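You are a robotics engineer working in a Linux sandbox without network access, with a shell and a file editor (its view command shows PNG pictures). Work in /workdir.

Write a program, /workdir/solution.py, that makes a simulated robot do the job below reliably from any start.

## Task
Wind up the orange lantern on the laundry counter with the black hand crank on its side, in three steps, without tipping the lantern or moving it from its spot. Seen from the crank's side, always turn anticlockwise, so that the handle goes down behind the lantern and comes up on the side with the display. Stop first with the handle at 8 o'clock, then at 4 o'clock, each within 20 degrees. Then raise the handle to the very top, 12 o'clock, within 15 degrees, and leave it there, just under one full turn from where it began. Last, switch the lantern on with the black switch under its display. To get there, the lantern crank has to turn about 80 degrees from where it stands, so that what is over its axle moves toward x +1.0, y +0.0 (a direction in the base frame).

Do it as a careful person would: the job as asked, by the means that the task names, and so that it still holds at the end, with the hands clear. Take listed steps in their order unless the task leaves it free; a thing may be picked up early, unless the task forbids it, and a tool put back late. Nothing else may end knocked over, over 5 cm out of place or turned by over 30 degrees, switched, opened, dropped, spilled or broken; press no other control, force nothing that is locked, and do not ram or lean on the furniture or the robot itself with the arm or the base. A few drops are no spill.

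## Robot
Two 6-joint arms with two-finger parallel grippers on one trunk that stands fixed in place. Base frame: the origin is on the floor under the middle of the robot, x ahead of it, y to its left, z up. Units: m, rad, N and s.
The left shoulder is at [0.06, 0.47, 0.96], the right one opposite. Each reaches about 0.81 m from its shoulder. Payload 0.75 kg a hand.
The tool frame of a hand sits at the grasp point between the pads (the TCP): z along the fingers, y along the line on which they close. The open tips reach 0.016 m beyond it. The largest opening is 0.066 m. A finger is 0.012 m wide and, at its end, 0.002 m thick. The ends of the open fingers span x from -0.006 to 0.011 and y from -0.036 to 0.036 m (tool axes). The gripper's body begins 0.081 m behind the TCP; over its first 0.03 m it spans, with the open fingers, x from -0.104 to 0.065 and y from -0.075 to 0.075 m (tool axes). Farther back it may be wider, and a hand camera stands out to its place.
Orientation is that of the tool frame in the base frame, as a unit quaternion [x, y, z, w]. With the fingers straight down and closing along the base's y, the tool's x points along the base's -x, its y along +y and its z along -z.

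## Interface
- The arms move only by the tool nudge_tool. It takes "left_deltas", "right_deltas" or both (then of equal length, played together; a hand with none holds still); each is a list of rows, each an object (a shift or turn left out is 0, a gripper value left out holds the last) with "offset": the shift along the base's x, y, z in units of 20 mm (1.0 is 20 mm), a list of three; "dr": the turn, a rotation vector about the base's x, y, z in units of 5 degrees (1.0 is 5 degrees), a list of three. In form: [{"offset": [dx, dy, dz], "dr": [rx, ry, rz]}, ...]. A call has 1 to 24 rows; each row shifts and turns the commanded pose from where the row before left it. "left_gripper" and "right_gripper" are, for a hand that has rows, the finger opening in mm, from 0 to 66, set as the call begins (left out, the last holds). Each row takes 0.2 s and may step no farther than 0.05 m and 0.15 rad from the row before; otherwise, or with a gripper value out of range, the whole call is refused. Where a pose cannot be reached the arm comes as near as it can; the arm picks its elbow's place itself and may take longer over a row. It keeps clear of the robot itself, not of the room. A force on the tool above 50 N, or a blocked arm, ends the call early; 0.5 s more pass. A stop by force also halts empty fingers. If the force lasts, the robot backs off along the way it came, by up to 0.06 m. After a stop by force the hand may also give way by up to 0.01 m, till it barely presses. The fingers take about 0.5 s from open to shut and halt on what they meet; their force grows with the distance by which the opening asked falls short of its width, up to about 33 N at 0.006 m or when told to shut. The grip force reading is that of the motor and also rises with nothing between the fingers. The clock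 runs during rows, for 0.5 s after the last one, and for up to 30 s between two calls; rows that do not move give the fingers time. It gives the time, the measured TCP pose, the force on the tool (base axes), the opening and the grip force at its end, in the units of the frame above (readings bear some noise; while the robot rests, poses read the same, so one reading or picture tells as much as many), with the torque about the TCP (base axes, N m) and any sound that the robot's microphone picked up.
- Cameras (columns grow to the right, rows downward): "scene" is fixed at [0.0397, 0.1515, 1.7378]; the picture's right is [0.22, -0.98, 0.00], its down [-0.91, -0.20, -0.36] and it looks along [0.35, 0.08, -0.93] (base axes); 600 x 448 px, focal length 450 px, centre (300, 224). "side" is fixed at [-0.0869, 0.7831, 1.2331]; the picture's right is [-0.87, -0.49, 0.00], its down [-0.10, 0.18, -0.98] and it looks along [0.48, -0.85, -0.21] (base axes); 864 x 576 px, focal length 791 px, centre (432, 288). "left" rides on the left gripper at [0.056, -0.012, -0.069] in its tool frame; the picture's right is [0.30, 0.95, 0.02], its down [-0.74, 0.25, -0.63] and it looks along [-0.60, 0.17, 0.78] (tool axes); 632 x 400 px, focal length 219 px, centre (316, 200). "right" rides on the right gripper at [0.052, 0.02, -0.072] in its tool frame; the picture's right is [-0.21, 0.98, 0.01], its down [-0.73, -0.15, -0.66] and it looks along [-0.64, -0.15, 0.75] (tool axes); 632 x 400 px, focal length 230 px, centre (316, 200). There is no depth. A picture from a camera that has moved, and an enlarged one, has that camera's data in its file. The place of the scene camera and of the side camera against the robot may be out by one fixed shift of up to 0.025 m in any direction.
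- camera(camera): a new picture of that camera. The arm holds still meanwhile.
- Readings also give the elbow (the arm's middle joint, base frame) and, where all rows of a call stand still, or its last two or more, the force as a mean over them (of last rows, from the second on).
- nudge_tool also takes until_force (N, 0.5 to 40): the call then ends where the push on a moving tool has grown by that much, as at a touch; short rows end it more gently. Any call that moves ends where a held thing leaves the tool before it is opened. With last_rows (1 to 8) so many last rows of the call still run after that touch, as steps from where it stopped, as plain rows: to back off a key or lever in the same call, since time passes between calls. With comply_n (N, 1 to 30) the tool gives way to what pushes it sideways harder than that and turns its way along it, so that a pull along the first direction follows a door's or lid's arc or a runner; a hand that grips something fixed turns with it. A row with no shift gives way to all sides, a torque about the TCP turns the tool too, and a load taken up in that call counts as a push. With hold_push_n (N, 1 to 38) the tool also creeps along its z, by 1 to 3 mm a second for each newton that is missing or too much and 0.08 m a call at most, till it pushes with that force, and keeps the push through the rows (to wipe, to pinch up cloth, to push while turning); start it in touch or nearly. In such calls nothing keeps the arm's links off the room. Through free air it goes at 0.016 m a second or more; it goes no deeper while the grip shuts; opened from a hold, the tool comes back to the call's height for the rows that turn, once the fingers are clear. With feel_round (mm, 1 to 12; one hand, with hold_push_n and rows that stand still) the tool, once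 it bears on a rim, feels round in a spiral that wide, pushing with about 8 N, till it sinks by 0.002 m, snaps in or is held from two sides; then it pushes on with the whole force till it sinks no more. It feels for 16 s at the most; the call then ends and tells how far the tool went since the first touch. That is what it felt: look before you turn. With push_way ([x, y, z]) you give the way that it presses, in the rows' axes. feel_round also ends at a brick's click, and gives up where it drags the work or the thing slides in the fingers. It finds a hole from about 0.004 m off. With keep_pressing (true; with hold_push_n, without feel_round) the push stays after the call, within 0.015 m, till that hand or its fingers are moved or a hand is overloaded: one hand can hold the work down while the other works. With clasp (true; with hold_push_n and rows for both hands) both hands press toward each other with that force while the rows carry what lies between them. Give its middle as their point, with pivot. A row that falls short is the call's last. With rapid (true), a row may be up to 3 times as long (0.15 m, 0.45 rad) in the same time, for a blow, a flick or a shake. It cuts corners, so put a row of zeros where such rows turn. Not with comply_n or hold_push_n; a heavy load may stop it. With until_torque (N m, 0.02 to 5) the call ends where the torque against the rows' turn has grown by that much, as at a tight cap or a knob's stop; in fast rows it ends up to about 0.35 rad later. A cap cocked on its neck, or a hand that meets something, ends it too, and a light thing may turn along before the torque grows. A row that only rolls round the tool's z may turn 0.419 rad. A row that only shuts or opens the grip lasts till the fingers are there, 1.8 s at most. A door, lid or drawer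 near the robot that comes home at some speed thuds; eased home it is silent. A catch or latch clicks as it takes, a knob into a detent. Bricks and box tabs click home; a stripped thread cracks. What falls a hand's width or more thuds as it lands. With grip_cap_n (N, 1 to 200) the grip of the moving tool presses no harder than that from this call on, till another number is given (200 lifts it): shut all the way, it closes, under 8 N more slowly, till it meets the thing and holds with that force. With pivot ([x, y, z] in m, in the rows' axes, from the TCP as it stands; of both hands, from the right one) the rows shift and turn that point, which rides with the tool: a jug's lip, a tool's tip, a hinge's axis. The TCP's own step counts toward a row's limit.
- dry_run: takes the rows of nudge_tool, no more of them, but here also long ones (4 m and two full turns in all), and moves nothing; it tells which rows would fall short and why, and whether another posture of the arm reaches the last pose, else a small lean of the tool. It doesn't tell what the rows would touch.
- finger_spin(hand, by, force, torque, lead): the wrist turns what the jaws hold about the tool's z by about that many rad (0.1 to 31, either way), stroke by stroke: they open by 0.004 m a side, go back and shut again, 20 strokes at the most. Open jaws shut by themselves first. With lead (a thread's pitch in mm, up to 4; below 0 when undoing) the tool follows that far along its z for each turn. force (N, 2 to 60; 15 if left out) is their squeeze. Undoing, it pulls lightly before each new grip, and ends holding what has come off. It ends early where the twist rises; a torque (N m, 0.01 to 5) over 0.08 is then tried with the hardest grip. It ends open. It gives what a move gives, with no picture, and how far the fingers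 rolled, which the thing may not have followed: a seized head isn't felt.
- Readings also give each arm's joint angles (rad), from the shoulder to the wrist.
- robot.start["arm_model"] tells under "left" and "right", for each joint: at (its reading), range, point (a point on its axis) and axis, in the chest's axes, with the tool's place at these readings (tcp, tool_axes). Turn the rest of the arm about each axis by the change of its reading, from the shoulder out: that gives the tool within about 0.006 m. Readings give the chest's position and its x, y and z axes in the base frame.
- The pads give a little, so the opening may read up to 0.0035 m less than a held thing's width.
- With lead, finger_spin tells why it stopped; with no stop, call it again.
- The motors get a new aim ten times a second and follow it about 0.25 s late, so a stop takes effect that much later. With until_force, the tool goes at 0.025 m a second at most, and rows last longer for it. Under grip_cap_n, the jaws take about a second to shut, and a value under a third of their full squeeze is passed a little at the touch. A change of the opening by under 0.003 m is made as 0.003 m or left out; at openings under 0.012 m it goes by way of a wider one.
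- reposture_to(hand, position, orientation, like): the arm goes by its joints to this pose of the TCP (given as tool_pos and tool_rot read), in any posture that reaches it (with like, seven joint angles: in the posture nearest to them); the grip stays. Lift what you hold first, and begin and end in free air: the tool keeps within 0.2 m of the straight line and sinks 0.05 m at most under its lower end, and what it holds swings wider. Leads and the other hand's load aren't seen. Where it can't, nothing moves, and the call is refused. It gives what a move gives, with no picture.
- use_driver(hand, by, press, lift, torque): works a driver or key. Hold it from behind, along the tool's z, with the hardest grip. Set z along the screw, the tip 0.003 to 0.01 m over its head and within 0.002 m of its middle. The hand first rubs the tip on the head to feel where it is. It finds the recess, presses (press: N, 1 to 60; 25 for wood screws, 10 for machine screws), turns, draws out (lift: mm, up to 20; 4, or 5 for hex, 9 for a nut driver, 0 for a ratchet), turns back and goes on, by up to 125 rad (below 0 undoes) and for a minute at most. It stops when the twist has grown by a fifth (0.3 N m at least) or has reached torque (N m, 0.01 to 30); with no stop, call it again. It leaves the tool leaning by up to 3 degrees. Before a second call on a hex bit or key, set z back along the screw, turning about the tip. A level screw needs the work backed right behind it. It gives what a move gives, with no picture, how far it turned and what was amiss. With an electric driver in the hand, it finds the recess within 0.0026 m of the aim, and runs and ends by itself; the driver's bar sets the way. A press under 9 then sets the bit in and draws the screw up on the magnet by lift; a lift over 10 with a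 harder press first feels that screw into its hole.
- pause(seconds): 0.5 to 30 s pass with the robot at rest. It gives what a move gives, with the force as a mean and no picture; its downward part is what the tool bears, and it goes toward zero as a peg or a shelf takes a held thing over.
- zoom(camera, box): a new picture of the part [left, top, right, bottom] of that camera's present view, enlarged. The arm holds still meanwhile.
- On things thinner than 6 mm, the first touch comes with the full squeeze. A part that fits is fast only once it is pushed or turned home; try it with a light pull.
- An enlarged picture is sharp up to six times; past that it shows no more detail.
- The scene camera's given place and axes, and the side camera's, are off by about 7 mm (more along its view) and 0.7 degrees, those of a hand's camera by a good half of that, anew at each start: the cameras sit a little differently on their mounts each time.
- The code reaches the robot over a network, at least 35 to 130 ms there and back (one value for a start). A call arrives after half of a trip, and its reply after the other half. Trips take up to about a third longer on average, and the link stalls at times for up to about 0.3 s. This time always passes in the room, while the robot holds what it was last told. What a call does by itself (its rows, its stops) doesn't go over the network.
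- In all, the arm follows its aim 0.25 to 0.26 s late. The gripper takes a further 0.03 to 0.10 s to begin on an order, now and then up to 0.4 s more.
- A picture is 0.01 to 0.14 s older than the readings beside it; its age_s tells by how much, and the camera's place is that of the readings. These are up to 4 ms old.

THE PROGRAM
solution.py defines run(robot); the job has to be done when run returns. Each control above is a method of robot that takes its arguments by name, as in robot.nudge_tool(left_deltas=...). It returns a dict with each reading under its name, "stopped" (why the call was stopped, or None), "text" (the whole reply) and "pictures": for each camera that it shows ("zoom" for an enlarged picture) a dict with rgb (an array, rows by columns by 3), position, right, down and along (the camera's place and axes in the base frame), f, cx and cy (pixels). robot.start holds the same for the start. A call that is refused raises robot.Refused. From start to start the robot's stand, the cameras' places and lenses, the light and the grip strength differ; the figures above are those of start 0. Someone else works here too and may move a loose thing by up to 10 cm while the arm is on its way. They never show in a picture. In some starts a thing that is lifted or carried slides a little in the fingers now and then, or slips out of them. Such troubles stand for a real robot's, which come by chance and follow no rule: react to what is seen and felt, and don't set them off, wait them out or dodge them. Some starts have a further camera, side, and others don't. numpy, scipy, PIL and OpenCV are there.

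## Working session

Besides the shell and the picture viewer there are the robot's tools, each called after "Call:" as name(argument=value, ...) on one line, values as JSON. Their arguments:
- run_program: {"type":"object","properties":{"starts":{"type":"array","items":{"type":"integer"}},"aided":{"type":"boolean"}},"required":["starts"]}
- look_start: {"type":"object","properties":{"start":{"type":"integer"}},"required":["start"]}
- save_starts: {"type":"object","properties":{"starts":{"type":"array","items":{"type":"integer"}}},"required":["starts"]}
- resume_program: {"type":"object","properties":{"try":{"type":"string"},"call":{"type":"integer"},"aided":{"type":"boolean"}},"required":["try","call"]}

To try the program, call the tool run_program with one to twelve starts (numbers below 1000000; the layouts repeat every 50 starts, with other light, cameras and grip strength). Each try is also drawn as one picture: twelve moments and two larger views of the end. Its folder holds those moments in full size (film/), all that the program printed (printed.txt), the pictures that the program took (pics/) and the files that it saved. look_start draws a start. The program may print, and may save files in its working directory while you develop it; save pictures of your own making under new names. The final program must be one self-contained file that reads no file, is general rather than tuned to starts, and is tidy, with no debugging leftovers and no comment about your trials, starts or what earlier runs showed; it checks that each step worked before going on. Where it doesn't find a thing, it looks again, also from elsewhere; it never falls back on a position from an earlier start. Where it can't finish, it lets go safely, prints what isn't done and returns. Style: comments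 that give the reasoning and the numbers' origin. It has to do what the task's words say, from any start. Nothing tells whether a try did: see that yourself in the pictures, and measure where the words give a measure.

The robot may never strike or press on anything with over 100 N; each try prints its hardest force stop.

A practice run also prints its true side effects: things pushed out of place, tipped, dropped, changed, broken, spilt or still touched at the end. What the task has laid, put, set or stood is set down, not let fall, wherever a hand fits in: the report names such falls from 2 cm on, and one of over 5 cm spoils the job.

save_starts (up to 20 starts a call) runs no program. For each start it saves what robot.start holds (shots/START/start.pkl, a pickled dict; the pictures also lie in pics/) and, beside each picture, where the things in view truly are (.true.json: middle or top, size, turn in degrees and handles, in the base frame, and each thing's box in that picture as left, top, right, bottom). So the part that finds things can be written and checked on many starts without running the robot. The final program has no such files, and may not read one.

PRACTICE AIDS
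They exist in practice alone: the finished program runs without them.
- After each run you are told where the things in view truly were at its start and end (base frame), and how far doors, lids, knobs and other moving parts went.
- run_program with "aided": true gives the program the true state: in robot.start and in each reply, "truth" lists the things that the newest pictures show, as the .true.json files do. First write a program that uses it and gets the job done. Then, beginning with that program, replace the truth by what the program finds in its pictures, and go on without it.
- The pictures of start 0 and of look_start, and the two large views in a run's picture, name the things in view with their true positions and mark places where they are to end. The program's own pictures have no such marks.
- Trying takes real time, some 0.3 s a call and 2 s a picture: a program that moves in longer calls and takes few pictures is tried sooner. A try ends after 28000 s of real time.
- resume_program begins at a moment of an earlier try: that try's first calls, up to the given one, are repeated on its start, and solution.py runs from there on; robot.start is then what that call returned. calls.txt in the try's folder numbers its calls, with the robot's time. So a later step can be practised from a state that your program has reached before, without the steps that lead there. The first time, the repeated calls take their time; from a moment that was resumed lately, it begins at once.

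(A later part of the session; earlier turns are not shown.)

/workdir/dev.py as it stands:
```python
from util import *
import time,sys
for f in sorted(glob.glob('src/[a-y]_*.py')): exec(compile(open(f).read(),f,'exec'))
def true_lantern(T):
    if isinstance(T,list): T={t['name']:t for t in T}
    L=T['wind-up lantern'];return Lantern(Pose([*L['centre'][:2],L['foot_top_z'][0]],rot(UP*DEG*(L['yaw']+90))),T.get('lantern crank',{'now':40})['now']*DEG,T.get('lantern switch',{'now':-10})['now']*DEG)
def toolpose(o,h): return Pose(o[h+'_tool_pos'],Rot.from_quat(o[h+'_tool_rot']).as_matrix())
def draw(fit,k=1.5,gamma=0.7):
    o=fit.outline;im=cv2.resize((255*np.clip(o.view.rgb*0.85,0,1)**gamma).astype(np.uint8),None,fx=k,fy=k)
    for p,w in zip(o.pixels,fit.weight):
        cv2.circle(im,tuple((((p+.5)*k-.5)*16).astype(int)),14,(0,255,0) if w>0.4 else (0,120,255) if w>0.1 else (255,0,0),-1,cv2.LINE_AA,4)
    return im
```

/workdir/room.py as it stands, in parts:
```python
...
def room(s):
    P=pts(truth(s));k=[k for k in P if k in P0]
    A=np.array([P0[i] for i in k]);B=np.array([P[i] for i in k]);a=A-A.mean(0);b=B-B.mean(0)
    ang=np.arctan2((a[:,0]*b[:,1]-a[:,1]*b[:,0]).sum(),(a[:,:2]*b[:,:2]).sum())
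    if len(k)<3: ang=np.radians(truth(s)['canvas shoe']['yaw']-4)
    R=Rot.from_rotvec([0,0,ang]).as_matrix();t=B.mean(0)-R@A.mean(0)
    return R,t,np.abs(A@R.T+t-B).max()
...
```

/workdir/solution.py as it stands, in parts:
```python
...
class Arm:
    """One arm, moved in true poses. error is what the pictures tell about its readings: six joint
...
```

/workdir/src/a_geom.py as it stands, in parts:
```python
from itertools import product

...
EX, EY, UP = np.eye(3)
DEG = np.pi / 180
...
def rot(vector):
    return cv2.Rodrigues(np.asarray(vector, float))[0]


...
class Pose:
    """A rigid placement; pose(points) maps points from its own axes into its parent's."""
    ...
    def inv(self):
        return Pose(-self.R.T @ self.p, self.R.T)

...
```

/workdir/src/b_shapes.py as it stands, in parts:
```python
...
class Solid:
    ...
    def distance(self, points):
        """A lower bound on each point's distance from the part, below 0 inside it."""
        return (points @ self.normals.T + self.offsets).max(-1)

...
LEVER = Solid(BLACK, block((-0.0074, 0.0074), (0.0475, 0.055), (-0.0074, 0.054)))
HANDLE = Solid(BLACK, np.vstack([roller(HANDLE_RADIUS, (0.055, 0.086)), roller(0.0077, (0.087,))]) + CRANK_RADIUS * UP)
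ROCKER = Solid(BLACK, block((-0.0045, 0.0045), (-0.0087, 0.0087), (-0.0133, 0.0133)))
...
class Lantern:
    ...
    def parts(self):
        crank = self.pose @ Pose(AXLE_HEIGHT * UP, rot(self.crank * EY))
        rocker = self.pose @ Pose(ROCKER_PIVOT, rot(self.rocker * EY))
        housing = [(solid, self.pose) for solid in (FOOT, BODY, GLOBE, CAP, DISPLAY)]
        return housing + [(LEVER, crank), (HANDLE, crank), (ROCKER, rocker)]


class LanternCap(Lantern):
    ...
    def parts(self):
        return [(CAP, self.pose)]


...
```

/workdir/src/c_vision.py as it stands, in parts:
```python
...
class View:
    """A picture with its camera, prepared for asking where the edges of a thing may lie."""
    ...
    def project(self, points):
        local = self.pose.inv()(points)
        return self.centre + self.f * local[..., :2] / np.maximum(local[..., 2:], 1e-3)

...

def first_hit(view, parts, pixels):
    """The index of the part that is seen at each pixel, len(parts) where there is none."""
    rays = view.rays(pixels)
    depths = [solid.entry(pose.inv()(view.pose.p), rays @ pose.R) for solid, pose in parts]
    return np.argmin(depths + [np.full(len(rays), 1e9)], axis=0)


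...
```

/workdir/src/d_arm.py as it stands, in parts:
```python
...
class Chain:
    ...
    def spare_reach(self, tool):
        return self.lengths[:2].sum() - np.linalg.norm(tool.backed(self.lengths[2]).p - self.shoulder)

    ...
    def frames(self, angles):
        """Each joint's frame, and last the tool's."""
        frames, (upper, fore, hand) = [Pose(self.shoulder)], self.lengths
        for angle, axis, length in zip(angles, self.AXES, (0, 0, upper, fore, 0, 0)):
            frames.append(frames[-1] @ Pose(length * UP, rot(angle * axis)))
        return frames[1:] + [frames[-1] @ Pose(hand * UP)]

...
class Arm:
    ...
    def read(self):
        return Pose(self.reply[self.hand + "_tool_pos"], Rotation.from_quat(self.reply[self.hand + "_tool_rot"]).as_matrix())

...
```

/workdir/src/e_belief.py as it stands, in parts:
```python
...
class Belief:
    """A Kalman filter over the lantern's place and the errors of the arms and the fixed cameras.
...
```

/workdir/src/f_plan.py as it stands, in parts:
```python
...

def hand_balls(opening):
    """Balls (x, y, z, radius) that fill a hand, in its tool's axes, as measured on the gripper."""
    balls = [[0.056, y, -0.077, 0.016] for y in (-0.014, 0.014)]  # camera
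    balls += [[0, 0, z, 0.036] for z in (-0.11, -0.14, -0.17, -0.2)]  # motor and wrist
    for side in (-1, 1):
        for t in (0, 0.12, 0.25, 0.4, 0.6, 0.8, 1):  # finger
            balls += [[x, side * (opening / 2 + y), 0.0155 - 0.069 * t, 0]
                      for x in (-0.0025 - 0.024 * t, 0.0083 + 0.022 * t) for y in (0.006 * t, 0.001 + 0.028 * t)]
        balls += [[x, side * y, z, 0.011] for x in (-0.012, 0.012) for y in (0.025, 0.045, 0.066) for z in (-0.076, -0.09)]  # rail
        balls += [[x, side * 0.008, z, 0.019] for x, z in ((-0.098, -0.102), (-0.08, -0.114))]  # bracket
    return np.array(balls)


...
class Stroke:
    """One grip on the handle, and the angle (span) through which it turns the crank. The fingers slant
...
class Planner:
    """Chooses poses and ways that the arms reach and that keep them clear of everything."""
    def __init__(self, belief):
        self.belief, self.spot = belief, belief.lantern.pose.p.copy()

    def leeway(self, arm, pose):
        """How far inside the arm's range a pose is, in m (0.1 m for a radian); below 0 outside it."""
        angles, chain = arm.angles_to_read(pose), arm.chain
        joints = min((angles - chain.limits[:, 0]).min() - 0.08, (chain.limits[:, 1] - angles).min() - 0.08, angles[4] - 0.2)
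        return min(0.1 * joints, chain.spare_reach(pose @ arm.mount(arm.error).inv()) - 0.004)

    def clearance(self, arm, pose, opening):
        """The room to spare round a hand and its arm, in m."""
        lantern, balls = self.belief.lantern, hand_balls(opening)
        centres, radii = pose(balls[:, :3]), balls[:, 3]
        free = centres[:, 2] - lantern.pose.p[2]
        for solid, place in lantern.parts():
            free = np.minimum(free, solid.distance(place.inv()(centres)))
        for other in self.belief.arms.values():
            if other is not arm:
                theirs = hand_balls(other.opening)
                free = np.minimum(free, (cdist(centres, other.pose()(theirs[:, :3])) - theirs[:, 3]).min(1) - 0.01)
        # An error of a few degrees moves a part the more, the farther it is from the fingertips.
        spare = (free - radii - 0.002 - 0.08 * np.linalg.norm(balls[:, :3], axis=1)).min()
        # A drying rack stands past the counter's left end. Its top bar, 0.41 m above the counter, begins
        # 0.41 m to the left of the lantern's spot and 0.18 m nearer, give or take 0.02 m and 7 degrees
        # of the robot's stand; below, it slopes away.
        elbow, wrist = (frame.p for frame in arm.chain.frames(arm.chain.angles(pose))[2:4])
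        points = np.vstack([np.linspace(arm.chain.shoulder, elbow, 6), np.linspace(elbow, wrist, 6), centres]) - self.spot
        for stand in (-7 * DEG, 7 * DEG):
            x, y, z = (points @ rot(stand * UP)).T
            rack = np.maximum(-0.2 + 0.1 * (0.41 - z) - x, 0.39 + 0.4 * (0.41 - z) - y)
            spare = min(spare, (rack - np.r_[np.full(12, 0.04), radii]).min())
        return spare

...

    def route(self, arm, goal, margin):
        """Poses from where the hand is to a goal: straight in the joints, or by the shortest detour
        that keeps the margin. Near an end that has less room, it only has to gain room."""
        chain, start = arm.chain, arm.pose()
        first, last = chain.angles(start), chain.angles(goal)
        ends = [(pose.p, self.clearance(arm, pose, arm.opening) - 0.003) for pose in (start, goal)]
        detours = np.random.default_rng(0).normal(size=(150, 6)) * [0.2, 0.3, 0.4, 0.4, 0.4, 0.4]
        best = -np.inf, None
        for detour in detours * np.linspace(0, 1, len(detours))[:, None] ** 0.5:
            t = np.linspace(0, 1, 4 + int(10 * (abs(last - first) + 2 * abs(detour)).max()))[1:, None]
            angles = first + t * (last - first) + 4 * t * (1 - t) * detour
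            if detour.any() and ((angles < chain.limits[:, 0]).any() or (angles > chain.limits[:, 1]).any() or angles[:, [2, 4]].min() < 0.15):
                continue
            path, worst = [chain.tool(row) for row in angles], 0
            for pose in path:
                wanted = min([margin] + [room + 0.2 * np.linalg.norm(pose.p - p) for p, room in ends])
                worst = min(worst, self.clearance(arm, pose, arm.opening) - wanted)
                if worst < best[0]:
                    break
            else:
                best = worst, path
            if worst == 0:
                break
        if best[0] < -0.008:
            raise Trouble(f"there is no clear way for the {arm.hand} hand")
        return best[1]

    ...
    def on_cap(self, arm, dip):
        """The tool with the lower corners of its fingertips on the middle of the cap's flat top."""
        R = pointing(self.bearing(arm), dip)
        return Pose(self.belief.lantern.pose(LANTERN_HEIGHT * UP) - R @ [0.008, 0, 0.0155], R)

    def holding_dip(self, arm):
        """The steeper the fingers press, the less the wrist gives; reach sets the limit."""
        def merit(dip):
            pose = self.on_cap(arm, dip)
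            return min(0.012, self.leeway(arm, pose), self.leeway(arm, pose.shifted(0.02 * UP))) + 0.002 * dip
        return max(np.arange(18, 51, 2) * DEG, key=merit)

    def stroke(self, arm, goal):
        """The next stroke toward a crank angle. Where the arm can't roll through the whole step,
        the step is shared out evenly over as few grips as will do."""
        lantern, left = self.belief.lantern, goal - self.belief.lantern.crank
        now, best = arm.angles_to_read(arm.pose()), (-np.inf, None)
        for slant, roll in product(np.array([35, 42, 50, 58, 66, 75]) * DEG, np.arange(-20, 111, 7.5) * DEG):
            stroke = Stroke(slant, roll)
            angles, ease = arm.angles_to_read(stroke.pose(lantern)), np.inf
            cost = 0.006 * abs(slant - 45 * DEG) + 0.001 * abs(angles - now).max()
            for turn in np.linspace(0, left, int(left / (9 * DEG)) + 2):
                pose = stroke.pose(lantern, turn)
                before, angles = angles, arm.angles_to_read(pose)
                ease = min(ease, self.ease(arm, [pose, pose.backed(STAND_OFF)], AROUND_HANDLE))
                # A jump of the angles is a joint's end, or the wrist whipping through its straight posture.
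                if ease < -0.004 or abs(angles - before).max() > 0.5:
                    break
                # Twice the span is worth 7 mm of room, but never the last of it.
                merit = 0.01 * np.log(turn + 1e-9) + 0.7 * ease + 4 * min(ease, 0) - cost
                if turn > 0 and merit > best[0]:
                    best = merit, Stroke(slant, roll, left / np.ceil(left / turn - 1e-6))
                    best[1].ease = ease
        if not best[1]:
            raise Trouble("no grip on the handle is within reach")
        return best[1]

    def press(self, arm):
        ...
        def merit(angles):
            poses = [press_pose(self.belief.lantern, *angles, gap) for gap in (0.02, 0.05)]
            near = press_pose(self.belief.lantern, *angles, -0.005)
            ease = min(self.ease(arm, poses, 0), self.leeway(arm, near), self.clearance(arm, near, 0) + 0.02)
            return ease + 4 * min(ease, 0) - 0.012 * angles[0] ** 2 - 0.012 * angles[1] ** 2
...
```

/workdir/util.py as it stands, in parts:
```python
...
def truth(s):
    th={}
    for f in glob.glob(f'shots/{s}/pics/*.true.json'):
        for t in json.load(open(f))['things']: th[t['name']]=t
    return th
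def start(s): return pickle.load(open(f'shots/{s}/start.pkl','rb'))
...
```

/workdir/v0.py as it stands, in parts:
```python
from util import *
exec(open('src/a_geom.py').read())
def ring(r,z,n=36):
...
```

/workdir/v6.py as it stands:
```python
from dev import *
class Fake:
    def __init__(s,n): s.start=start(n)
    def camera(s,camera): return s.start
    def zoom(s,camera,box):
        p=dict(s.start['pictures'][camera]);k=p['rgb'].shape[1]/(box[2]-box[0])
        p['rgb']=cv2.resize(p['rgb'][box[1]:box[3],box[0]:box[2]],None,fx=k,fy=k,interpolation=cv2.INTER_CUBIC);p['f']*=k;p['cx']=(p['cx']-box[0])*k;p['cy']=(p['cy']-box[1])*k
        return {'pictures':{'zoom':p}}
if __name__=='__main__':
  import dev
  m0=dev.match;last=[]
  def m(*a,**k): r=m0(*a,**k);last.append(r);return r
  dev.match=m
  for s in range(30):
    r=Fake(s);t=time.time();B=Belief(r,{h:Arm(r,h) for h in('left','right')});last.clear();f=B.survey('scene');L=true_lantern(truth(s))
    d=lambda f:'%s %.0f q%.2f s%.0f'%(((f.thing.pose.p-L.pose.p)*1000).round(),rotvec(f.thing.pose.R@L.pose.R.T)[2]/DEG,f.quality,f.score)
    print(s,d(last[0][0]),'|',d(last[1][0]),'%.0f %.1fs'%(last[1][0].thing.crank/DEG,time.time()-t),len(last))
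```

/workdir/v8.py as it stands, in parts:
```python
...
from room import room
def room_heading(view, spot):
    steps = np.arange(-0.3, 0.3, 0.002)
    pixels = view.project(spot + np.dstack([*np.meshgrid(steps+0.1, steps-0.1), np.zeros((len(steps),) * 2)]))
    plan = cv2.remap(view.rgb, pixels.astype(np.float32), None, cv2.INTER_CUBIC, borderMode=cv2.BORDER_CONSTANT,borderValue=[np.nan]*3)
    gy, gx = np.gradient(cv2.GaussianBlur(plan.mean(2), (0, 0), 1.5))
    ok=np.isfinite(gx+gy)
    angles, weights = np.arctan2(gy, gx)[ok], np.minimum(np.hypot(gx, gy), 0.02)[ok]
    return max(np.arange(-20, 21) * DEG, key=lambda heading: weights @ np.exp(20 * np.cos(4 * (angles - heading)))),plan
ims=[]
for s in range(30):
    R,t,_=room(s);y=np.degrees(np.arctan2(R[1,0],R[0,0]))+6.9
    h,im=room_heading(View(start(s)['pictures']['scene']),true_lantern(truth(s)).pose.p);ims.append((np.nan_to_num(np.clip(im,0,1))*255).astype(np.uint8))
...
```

```bash
cd /workdir && python - <<'E'
import re
s=open('src/c_vision.py').read()
s=s.replace('''def first_hit(view''','''def room_heading(view, spot):
    """How the room is turned against the robot: the way that most edges run on the counter round a spot."""
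    steps = np.arange(-0.3, 0.3, 0.002)
    pixels = view.project(spot + np.dstack([*np.meshgrid(steps + 0.1, steps - 0.1), np.zeros((len(steps),) * 2)]))
    plan = cv2.remap(view.rgb.mean(2), pixels.astype(np.float32), None, cv2.INTER_CUBIC, borderValue=np.nan)
    gy, gx = np.nan_to_num(np.gradient(cv2.GaussianBlur(plan, (0, 0), 1.5))).reshape(2, -1)
    angles, weights = np.arctan2(gy, gx), np.minimum(np.hypot(gx, gy), 0.02)
    return max(np.arange(-15, 16) * DEG, key=lambda heading: weights @ np.exp(20 * np.cos(4 * (angles - heading))))


def first_hit(view''')
open('src/c_vision.py','w').write(s)
s=open('src/f_plan.py').read()
s=s.replace('''        self.belief, self.spot = belief, belief.lantern.pose.p.copy()
''','''        self.belief, spot = belief, belief.lantern.pose.p
        self.room = Pose(spot, rot(room_heading(View(belief.robot.start["pictures"]["scene"]), spot) * UP))
''')
a=s.index('    def clearance(');b=s.index('    def route(')
s=s[:a]+'''    def clearance(self, arm, pose, opening, touching=()):
        """The room to spare round a hand and its arm, in m, but for the parts that it is to touch."""
        lantern, balls = self.belief.lantern, hand_balls(opening)
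        centres, radii = pose(balls[:, :3]), balls[:, 3]
        free = centres[:, 2] - lantern.pose.p[2]
        for solid, place in lantern.parts():
            if solid not in touching:
                free = np.minimum(free, solid.distance(place.inv()(centres)))
        for other in self.belief.arms.values():
            if other is not arm:
                theirs = hand_balls(other.opening)
                free = np.minimum(free, (cdist(centres, other.pose()(theirs[:, :3])) - theirs[:, 3]).min(1) - 0.01)
        # An error of a few degrees moves a part the more, the farther it is from the fingertips.
        spare = (free - radii - 0.002 - 0.08 * np.linalg.norm(balls[:, :3], axis=1)).min()
        # The arms keep out of the space past the counter's left end, where a drying rack stands. Its top
        # bar, 0.41 m above the counter, begins 0.18 m before the lantern's spot and 0.41 m to its
        # left, give or take 0.015 m; below, it slopes away.
        elbow, wrist = (frame.p for frame in arm.chain.frames(arm.chain.angles(pose))[2:4])
        x, y, z = self.room.inv()(np.vstack([np.linspace(arm.chain.shoulder, elbow, 6), np.linspace(elbow, wrist, 6), centres])).T
        rack = np.maximum(-0.195 + 0.1 * (0.41 - z) - x, 0.395 + 0.4 * (0.41 - z) - y)
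        return min(spare, (rack - np.r_[np.full(12, 0.035), radii]).min())

    def ease(self, arm, poses, opening, touching=()):
        """The least leeway or clearance over some poses; more than 12 mm is no better."""
        least = min([0.012] + [self.leeway(arm, pose) for pose in poses])
        for pose in poses:
            if least > -0.004:
                least = min(least, self.clearance(arm, pose, opening, touching))
        return least

'''+s[b:]
s=s.replace("np.array([35, 42, 50, 58, 66, 75]) * DEG, np.arange(-20, 111, 7.5) * DEG","np.arange(15, 76, 7.5) * DEG, np.arange(-50, 131, 10) * DEG")
s=s.replace("AROUND_HANDLE))\n                # A jump","AROUND_HANDLE, (LEVER, HANDLE)))\n                # A jump")
s=s.replace("self.clearance(arm, near, 0) + 0.02","self.clearance(arm, near, 0, (ROCKER,)) + 0.012")
s=s.replace("def hand_balls","@lru_cache\ndef hand_balls")
open('src/f_plan.py','w').write(s)
s=open('src/a_geom.py').read()
s=s.replace("from itertools","from functools import lru_cache\nfrom itertools")
open('src/a_geom.py','w').write(s)
E
(python p1.py $(seq 0 14) > /tmp/a.txt & python p1.py $(seq 15 29) > /tmp/b.txt; wait; cat /tmp/a.txt /tmp/b.txt | sort -k2,2n)
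```

```text
20 -147 c65 v12 52/100:16e9 52/90:8e12 52/90:8e12 60/90:16e2 60/80:8e1 38/60:8e3 38/60:8e3 45/50:8e3 | 45/50:9e5 45/50:16e0 45/50:16e0 45/40:16e-1 45/40:16e1 45/40:24e3 45/40:24e11 | 52/40:16e12 52/40:16e12 52/40:21e7 52/40:15e12 52/40:15e12 52/50:15e8 45/50:15e11 | sw 0 25 e12 22 5s
27 -142 c69 v11 52/100:16e9 52/90:8e12 52/90:8e12 45/90:8e6 60/90:13e-0 45/60:13e2 38/60:13e6 | 45/50:9e5 45/50:16e0 45/50:16e0 45/40:16e-0 45/40:21e1 45/40:21e5 45/40:21e11 | 45/40:23e9 45/50:31e3 60/50:20e12 52/50:20e11 52/50:20e12 | sw -10 25 e12 22 5s
13 -141 c100 v7 68/100:9e5 68/100:9e1 no grip on the handle is within reach 1s
12 -139 c63 v12 45/100:16e10 60/90:16e9 52/90:16e5 38/50:16e6 38/50:16e10 | 38/50:24e4 38/40:16e5 38/40:27e2 45/40:27e1 38/30:27e9 | 38/40:29e9 45/40:22e11 52/40:22e12 52/40:22e11 52/40:22e12 | sw -10 25 e12 22 5s
26 -138 c36 v12 45/100:16e10 45/100:21e1 52/90:14e2 38/50:14e5 38/50:14e10 | 38/50:17e9 45/50:17e3 38/40:17e4 38/40:23e-0 38/30:23e6 45/40:23e11 | 45/40:23e11 45/40:23e11 52/40:23e12 52/40:23e12 60/50:23e11 | sw -10 25 e12 22 6s
17 -137 c36 v15 38/50:27e7 38/50:27e6 38/40:27e9 | 38/40:40e6 38/40:40e2 38/30:40e7 | 38/30:29e9 45/40:43e7 52/40:22e12 52/30:22e12 | sw -10 25 e12 there is no clear way for the left hand 4s
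6 -126 c58 v12 60/100:27e7 52/90:18e4 38/50:18e7 38/40:18e9 | 38/50:30e8 38/40:30e5 38/30:30e4 38/30:30e9 | 38/40:38e9 45/40:26e11 45/40:26e11 52/40:26e12 | sw 0 25 e12 49 6s
28 -125 c35 v12 38/50:27e9 38/50:27e10 38/50:27e9 | 38/50:40e8 38/40:40e2 38/30:40e7 | 30/40:38e9 45/40:26e10 45/40:26e11 45/40:26e11 | sw 0 25 e12 50 5s
19 -97 c59 v10 38/40:40e9 38/10:40e9 | 38/40:40e8 38/30:40e4 38/10:40e9 | 38/20:58e9 45/30:57e11 | sw 0 25 e12 there is no clear way for the left hand 5s
5 -96 c39 v13 45/20:40e9 38/0:40e9 | 38/30:40e9 38/30:40e4 38/10:40e9 | 38/20:115e9 | sw 0 25 e12 there is no clear way for the left hand 4s
15 -95 c12 v15 45/20:40e9 38/0:40e9 | 38/30:40e9 38/30:40e4 38/10:40e9 | 38/30:58e9 45/10:57e11 | sw 0 25 e12 there is no clear way for the left hand 6s
1 -94 c78 v9 38/40:40e9 38/20:40e9 | 38/40:40e8 38/30:40e4 38/10:40e9 | 30/10:115e9 | sw 0 25 e12 there is no clear way for the left hand 4s
11 -93 c64 v12 45/20:40e9 38/0:40e9 | 38/30:40e9 38/30:40e4 38/10:40e9 | 38/30:115e9 | sw 0 25 e12 there is no clear way for the left hand 4s
21 -93 c90 v12 38/40:40e8 38/10:40e9 | 38/40:40e8 38/30:40e4 38/10:40e9 | 30/10:115e9 | sw 0 25 e12 there is no clear way for the left hand 4s
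29 -92 c41 v12 38/40:80e9 | 38/40:40e8 38/30:40e4 38/10:40e9 | 38/20:115e9 | sw 0 25 e12 there is no clear way for the left hand 4s
24 -91 c36 v12 45/20:40e9 38/0:40e9 | 38/30:40e9 38/30:40e4 38/10:40e9 | 30/10:115e9 | sw 0 25 e12 there is no clear way for the left hand 4s
3 -91 c43 v12 38/40:80e9 | 38/40:40e7 38/30:40e4 38/10:40e9 | 38/20:115e9 | sw 0 25 e12 there is no clear way for the left hand 4s
0 -89 c20 v12 45/20:40e9 38/0:40e9 | 38/30:40e9 38/30:40e4 38/10:40e9 | 38/30:58e9 45/10:57e11 | sw 0 25 e12 there is no clear way for the left hand 6s
9 -89 c85 v8 38/40:40e9 38/30:40e9 | 38/40:40e8 38/30:40e4 38/10:40e9 | 30/20:58e9 45/30:29e11 45/10:29e11 | sw 0 25 e12 there is no clear way for the left hand 6s
14 -87 c92 v12 45/20:40e9 38/0:40e9 | 38/30:40e9 38/30:40e4 38/10:40e9 | 38/20:115e9 | sw 0 25 e12 there is no clear way for the left hand 5s
16 -86 c51 v12 45/20:40e9 38/0:40e9 | 38/30:40e9 38/30:40e4 38/10:40e9 | 38/20:115e9 | sw 0 25 e12 there is no clear way for the left hand 5s
23 -83 c65 v15 45/20:40e9 38/0:40e9 | 38/30:40e9 38/30:40e4 38/10:40e9 | 38/20:115e9 | sw 0 25 e12 there is no clear way for the left hand 5s
10 -51 c89 v12 52/-10:40e12 52/-20:20e12 52/-30:20e12 | 45/-10:24e11 45/-10:24e2 45/-20:14e1 45/40:19e1 45/40:19e7 45/40:19e11 | 45/50:115e3 | sw -30 25 e12 there is no clear way for the left hand 6s
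22 -46 c64 v11 52/-10:40e12 52/-20:20e12 52/-30:20e12 | 45/-10:24e11 45/-10:24e2 38/40:24e0 45/40:24e3 45/40:24e11 | 45/50:115e1 | sw -40 25 e12 there is no clear way for the left hand 6s
8 -45 c22 v13 38/100:40e10 38/60:40e9 | 38/50:30e8 38/40:30e3 38/30:20e2 45/40:20e6 45/40:20e11 | 45/50:29e11 38/-40:43e11 45/-50:43e11 | sw -30 25 e12 there is no clear way for the left hand 7s
4 -41 c80 v10 52/-10:40e12 52/-20:20e12 52/-30:20e12 | 52/-20:17e12 45/-20:17e7 38/40:21e4 38/40:32e-0 45/40:16e9 45/40:16e11 | 38/-30:38e10 38/-40:38e11 45/-50:38e11 | sw -30 25 e9 there is no clear way for the left hand 8s
18 -40 c69 v12 38/100:40e10 38/70:40e9 | 38/50:30e7 38/40:22e5 38/40:34e-0 45/40:17e8 45/40:17e11 | 38/50:38e8 38/-40:38e11 45/-50:38e11 | sw -30 25 e8 there is no clear way for the left hand 7s
2 -37 c70 v12 52/-10:40e12 52/-20:20e12 52/-30:20e12 | 38/50:30e8 38/40:30e2 38/30:20e2 45/40:20e6 45/40:20e8 | 38/-30:38e9 38/-40:38e11 45/-50:38e11 | sw -20 20 e4 there is no clear way for the left hand 8s
7 -36 c76 v12 52/-10:40e12 52/-20:20e12 52/-30:20e12 | 38/50:30e8 38/40:22e5 38/40:34e-0 45/40:17e8 38/30:17e9 | 30/-30:38e9 38/-40:38e11 45/-50:38e11 | sw -30 20 e4 there is no clear way for the left hand 7s
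25 -35 c86 v12 52/-10:40e12 52/-20:20e12 52/-30:20e12 | 38/50:30e7 38/40:22e5 38/40:34e-0 38/40:34e4 | 30/-30:38e9 38/-40:38e11 45/-50:38e11 | sw -50 20 e1 there is no clear way for the left hand 7s
```

```bash
cd /workdir && cat > p2.py <<'E'
from v6 import *
s=int(sys.argv[1]);flip=int(sys.argv[2])
r=Fake(s);A={h:Arm(r,h) for h in('left','right')};B=Belief(r,A);B.lantern=true_lantern(truth(s));P=Planner(B);L=A['left']
d=P.holding_dip(A['right']);A['right'].reading=P.on_cap(A['right'],d);r.start['right_opening']=0.024
def why(pose):
    q=L.chain.angles(pose);lim=L.chain.limits
    if L.chain.spare_reach(pose)<0.004: return 'R'
    for j in range(5):
        if not lim[j,0]+.08<q[j]<lim[j,1]-.08: return str(j+1)
    if q[4]<.2: return 's'
    balls=hand_balls(.04);c=pose(balls[:,:3]);m=balls[:,3]+.002+.08*np.linalg.norm(balls[:,:3],axis=1)
    if (c[:,2]-B.lantern.pose.p[2]-m).min()<0: return '_'
    if min((so.distance(pl.inv()(c))-m).min() for so,pl in B.lantern.parts()[:5])<0: return 'L'
    if P.clearance(L,pose,.04,(LEVER,HANDLE))<0: return 'k'
    return '.' if abs(q[5])<2.97 else '6'
rolls=np.arange(-90,200,10)
for row in np.arange(30,361,30).reshape(-1,4):
  print('   ',*[('crank %d'%c).ljust(len(rolls)+1) for c in row]);print('   ',*[''.join('|' if x%90==0 else ' ' for x in rolls)+' ']*4)
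  for sl in range(0,91,10):
    o=[]
    for c in row:
        B.lantern.crank=c*DEG;o.append(''.join(why(Stroke((-sl if flip else sl)*DEG,(ro+180*flip)*DEG).pose(B.lantern)) for ro in rolls)+' ')
    print('%3d'%sl,*o)
E
python p2.py 20 0; python p2.py 20 1; python - <<'E'
from v6 import *
r=Fake(0);print(Arm(r,'left').chain.lengths,Arm(r,'left').chain.limits)
E
```

```text
    crank 30                       crank 60                       crank 90                       crank 120                     
    |        |        |        |   |        |        |        |   |        |        |        |   |        |        |        |  
  0 RRRRRRRRRRRRRRRRRRRRRRRRRRRRR  RRRRRRRRRRRRRRRRRRRRRRRRRRRRR  RRRRRRRRRRRRRRRRRRRRRRRRRRRRR  RRRRRRRRRRRRRRRRRRRRRRRRRRRRR 
 10 RRRRRRRRRRRRRRRRRRRRRRRRRRRRR  RRRRRRRRRRRRRRRRRRRRRRRRRRRRR  RRRRRRRRRRRRRRRRRRRRRRRRRRRRR  RRRRRRRRRRRRRRRRRRRRRRRRRRRRR 
 20 RRRRRRRRRRRRRRRRRRRRRRRRRRRRR  RRRRRRRRRRRRRRRRRRRRRRRRRRRRR  RRRRRRRRRRRRRRRRRRRRRRRRRRRRR  RRRRRRRRRRRRRRRRRRRRRRRRRRRRR 
 30 RRRRRRRRRRRRRR..66....2RRRRRR  RRRRRRRRRRRRRRR.66..22RRRRRRR  RRRRRRRRRRRRRRRR2_222RRRRRRRR  RRRRRRRRRRRRRRR2__2222RRRRRRR 
 40 RRRRRRRRRRRRR...6....._22RRRR  RRRRRRRRRRRRR...6...__22RRRRR  RRRRRRRRRRRRR...6.___22RRRRRR  RRRRRRRRRRRRR..______222RRRRR 
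 50 RRRRRRRRRRRR...66....___22RRR  RRRRRRRRRRRRLL.66...___22RRRR  RRRRRRRRRRRRLL.66.____222RRRR  RRRRRRRRRRRRLL.6______222RRRR 
 60 RRRRRRRRRRRkLL.6.....___22RRR  RRRRRRRRRRRRLLL6....___222RRR  RRRRRRRRRRRRLLL6.._____22RRRR  RRRRRRRRRRRLLLLL______222RRRR 
 70 RRRRRRRRRRRLLLL6.....____22RR  RRRRRRRRRRRLLLLL...k____22RRR  RRRRRRRRRRRLLLLLL._____222RRR  RRRRRRRRRRRLLLLL_______222RRR 
 80 RRRRRRRRRRRLLLLL...._____22RR  RRRRRRRRRRRLLLLLLLLL____22RRR  RRRRRRRRRRRLLLLLLL_____222RRR  RRRRRRRRRRLLLLLL_______222RRR 
 90 RRRRRRRRRRLLLLLLLLLL_____22RR  RRRRRRRRRRRLLLLLLLLL____222RR  RRRRRRRRRRLLLLLLLL______22RRR  RRRRRRRRRRLLLLLL_______222RRR 
    crank 150                      crank 180                      crank 210                      crank 240                     
    |        |        |        |   |        |        |        |   |        |        |        |   |        |        |        |  
  0 RRRRRRRRRRRRRRRRRRRRRRRRRRRRR  RRRRRRRRRRRRRRRRRRRRRRRRRRRRR  RRRRRRRRRRRRRRRRRRRRRRRRRRRRR  RRRRRRRRRRRRRRRRRRRRRRRRRRRRR 
 10 RRRRRRRRRRRRRRRRRRRRRRRRRRRRR  RRRRRRRRRRRRRRRRRRRRRRRRRRRRR  RRRRRRRRRRRRRRRRRRRRRRRRRRRRR  RRRRRRRRRRRRR22222222222RRRRR 
 20 RRRRRRRRRRRRRRRRRRRRRRRRRRRRR  RRRRRRRRRRRRRR22222222RRRRRRR  RRRRRRRRRRRR2______22222RRRRR  RRRRRRRRRRR...________2222RRR 
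 30 RRRRRRRRRRRRR2_____2222RRRRRR  RRRRRRRRRRRR________2222RRRRR  RRRRRRRRRRR.__________222RRRR  RRRRRRRRRR....6________222RRR 
 40 RRRRRRRRRRRR.._______222RRRRR  RRRRRRRRRRR...________222RRRR  RRRRRRRRRR....________2222RRR  RRRRRRRRR.....6________2222RR 
 50 RRRRRRRRRRRL..._______222RRRR  RRRRRRRRRRLL..________2222RRR  RRRRRRRRRRL...6________222RRR  RRRRRRRRRL....66________222RR 
 60 RRRRRRRRRRRLLL._______222RRRR  RRRRRRRRRRLLL.6________222RRR  RRRRRRRRRLLL..6________2222RR  RRRRRRRRRLL...6.________2222R 
 70 RRRRRRRRRRLLLLL________222RRR  RRRRRRRRRLLLLL6________222RRR  RRRRRRRRRLLL..6________2222RR  RRRRRRRRLLLL..6.________2222R 
 80 RRRRRRRRRRLLLLL________222RRR  RRRRRRRRRLLLLL6________2222RR  RRRRRRRRLLLLL.6_________2222R  RRRRRRRRLLLL..6.________2222R 
 90 RRRRRRRRRLLLLLL________2222RR  RRRRRRRRRLLLLLL________2222RR  RRRRRRRRLLLLLLL_________2222R  RRRRRRRRLLLLLL6.________22222 
    crank 270                      crank 300                      crank 330                      crank 360                     
    |        |        |        |   |        |        |        |   |        |        |        |   |        |        |        |  
  0 RRRRRRRRRRRRRRRRRRRRRRRRRRRRR  RRRRRRRRRRRRRRRRRRRRRRRRRRRRR  RRRRRRRRRRRRRRRRRRRRRRRRRRRRR  RRRRRRRRRRRRRRRRRRRRRRRRRRRRR 
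 10 RRRRRRRRRRRR22..____22222RRRR  RRRRRRRRRRRRR2..66..2222RRRRR  RRRRRRRRRRRRRRRRRRRRRRRRRRRRR  RRRRRRRRRRRRRRRRRRRRRRRRRRRRR 
 20 RRRRRRRRRR.....66______2222RR  RRRRRRRRRRR....66....___22RRR  RRRRRRRRRRRRR...66...._22RRRR  RRRRRRRRRRRRRRR..6...22RRRRRR 
 30 RRRRRRRRRR.....6._______222RR  RRRRRRRRRR.....66...____222RR  RRRRRRRRRRRR...66.....__22RRR  RRRRRRRRRRRRR...66...._22RRRR 
 40 RRRRRRRRR.....66..______2222R  RRRRRRRRRR.....6...._____22RR  RRRRRRRRRRR....66.....___22RR  RRRRRRRRRRRR...66.....__22RRR 
 50 RRRRRRRRRL....66.._______222R  RRRRRRRRRR.....6...._____222R  RRRRRRRRRR.....6.....____22RR  RRRRRRRRRRR....66....____22RR 
 60 RRRRRRRRRLL...66..______5222R  RRRRRRRRRL.....6...._____222R  RRRRRRRRRR.....6.....____222R  RRRRRRRRRRR....6.....____22RR 
 70 RRRRRRRRLLL...6...______5222R  RRRRRRRRRLLL...6....____5222R  RRRRRRRRRRL....6.....____522R  RRRRRRRRRRLLLL.6.....____22RR 
 80 RRRRRRRRLLLL..6...______52222  RRRRRRRRRLLL........____55222  RRRRRRRRRLLLL..6...._____522R  RRRRRRRRRRLLLLL6.....____222R 
 90 RRRRRRRRLLLLL.....______52222  RRRRRRRRLLLLL.......____54222  RRRRRRRRRLLLLL.6...._____4222  RRRRRRRRRRLLLLLL....L____422R 
    crank 30                       crank 60                       crank 90                       crank 120                     
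    |        |        |        |   |        |        |        |   |        |        |        |   |        |        |        |  
  0 RRRRRRRRRRRRRRRRRRRRRRRRRRRRR  RRRRRRRRRRRRRRRRRRRRRRRRRRRRR  RRRRRRRRRRRRRRRRRRRRRRRRRRRRR  RRRRRRRRRRRRRRRRRRRRRRRRRRRRR 
 10 RRRRRRRRRRRRRRRRRRRRRRRRRRRRR  RRRRRRRRRRRRRRRRRRRRRRRRRRRRR  RRRRRRRRRRRRRRRRRRRRRRRRRRRRR  RRRRRRRRRRRRRRRRRRRRRRRRRRRRR 
 20 RRRRRRRRRRRRRRRRRRRRRRRRRRRRR  RRRRRRRRRRRRRRRRRRRRRRRRRRRRR  RRRRRRRRRRRRRRRRRRRRRRRRRRRRR  RRRRRRRRRRRRRRRRRRRRRRRRRRRRR 
 30 RRRRRRRRRRRRRR.......22RRRRRR  RRRRRRRRRRRRRRRR...222RRRRRRR  RRRRRRRRRRRRRRRR22222RRRRRRRR  RRRRRRRRRRRRRRR222222RRRRRRRR 
 40 RRRRRRRRRRRRR........._22RRRR  RRRRRRRRRRRRR.......__22RRRRR  RRRRRRRRRRRRRR....___22RRRRRR  RRRRRRRRRRRRR..______22RRRRRR 
 50 RRRRRRRRRRRR.........___22RRR  RRRRRRRRRRRR........___22RRRR  RRRRRRRRRRRR......____22RRRRR  RRRRRRRRRRRR....______22RRRRR 
 60 RRRRRRRRRRRLLL.......___22RRR  RRRRRRRRRRRRLL......___222RRR  RRRRRRRRRRRR.LLLLL_____22RRRR  RRRRRRRRRRRLLLLL______222RRRR 
 70 RRRRRRRRRRRLLLLL.LLLL___222RR  RRRRRRRRRRRLLLLLLLLL____22RRR  RRRRRRRRRRRLLLLLLL_____222RRR  RRRRRRRRRRRLLLLL_______222RRR 
 80 RRRRRRRRRRRLLLLLLLLL_____22RR  RRRRRRRRRRRLLLLLLLLL____22RRR  RRRRRRRRRRRLLLLLLL_____222RRR  RRRRRRRRRRLLLLLL_______222RRR 
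 90 RRRRRRRRRRLLLLLLLLLL_____22RR  RRRRRRRRRRRLLLLLLLLL____222RR  RRRRRRRRRRLLLLLLLL______22RRR  RRRRRRRRRRLLLLLL_______222RRR 
    crank 150                      crank 180                      crank 210                      crank 240                     
    |        |        |        |   |        |        |        |   |        |        |        |   |        |        |        |  
  0 RRRRRRRRRRRRRRRRRRRRRRRRRRRRR  RRRRRRRRRRRRRRRRRRRRRRRRRRRRR  RRRRRRRRRRRRRRRRRRRRRRRRRRRRR  RRRRRRRRRRRRRRRRRRRRRRRRRRRRR 
 10 RRRRRRRRRRRRRRRRRRRRRRRRRRRRR  RRRRRRRRRRRRRRRRRRRRRRRRRRRRR  RRRRRRRRRRRRRRRRRRRRRRRRRRRRR  RRRRRRRRRRRRR2222222222RRRRRR 
 20 RRRRRRRRRRRRRRRRRRRRRRRRRRRRR  RRRRRRRRRRRRRRR222222RRRRRRRR  RRRRRRRRRRRR22_____22222RRRRR  RRRRRRRRRRR__________22222RRR 
 30 RRRRRRRRRRRRRR2___2222RRRRRRR  RRRRRRRRRRRR2_______2222RRRRR  RRRRRRRRRRR__________2222RRRR  RRRRRRRRRR_____________222RRR 
 40 RRRRRRRRRRRR_________222RRRRR  RRRRRRRRRRR__________2222RRRR  RRRRRRRRRR____________2222RRR  RRRRRRRRR......________2222RR 
 50 RRRRRRRRRRR...________222RRRR  RRRRRRRRRR....________2222RRR  RRRRRRRRRR...._________222RRR  RRRRRRRRR.......________222RR 
 60 RRRRRRRRRRRLLLL_______222RRRR  RRRRRRRRRRLLL._________222RRR  RRRRRRRRRLLL...________2222RR  RRRRRRRRR.......________2222R 
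 70 RRRRRRRRRRLLLLL________222RRR  RRRRRRRRRLLLLLL________222RRR  RRRRRRRRRLLLLL.________2222RR  RRRRRRRRLLL.....________2222R 
 80 RRRRRRRRRRLLLLL________222RRR  RRRRRRRRRLLLLLL________2222RR  RRRRRRRRLLLLLL._________2222R  RRRRRRRRLLLLL...________2222R 
 90 RRRRRRRRRRLLLLL________2222RR  RRRRRRRRRLLLLLL________2222RR  RRRRRRRRLLLLLLL_________2222R  RRRRRRRRLLLLLL..________22222 
    crank 270                      crank 300                      crank 330                      crank 360                     
    |        |        |        |   |        |        |        |   |        |        |        |   |        |        |        |  
  0 RRRRRRRRRRRRRRRRRRRRRRRRRRRRR  RRRRRRRRRRRRRRRRRRRRRRRRRRRRR  RRRRRRRRRRRRRRRRRRRRRRRRRRRRR  RRRRRRRRRRRRRRRRRRRRRRRRRRRRR 
 10 RRRRRRRRRRRR222.___222222RRRR  RRRRRRRRRRRRRR22...22222RRRRR  RRRRRRRRRRRRRRRRRRRRRRRRRRRRR  RRRRRRRRRRRRRRRRRRRRRRRRRRRRR 
 20 RRRRRRRRRR2___...______222RRR  RRRRRRRRRRR............222RRR  RRRRRRRRRRRRR..........22RRRR  RRRRRRRRRRRRRRRR....22RRRRRRR 
 30 RRRRRRRRRR......._______222RR  RRRRRRRRRR...........___222RR  RRRRRRRRRRRR..........._22RRR  RRRRRRRRRRRRR..........22RRRR 
 40 RRRRRRRRR.........______222RR  RRRRRRRRRR.........._____22RR  RRRRRRRRRRR...........___22RR  RRRRRRRRRRRR..........__22RRR 
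 50 RRRRRRRRR........._______222R  RRRRRRRRRR.........._____222R  RRRRRRRRRR...........____22RR  RRRRRRRRRRR..........____22RR 
 60 RRRRRRRRR.........______5222R  RRRRRRRRRL.........._____222R  RRRRRRRRRRL..........____222R  RRRRRRRRRRRLL........____22RR 
 70 RRRRRRRRLL........______5222R  RRRRRRRRRLLL........_____222R  RRRRRRRRRRLLL........____522R  RRRRRRRRRRLLLL.......____22RR 
 80 RRRRRRRRLLL.......______52222  RRRRRRRRRLLL........____55222  RRRRRRRRRLLLLL......_____522R  RRRRRRRRRRLLLLLL.....____222R 
 90 RRRRRRRRLLLL......______52222  RRRRRRRRLLLLL.......____55222  RRRRRRRRRLLLLLL....._____4222  RRRRRRRRRRLLLLLL...LL____422R 
[0.3058 0.3    0.1997] [[-3.0543  3.0543]
 [-1.6197  1.4171]
 [-0.1605  2.9113]
 [-3.0543  3.0543]
 [-1.8326  2.1991]
 [-3.0543  3.0543]]
```

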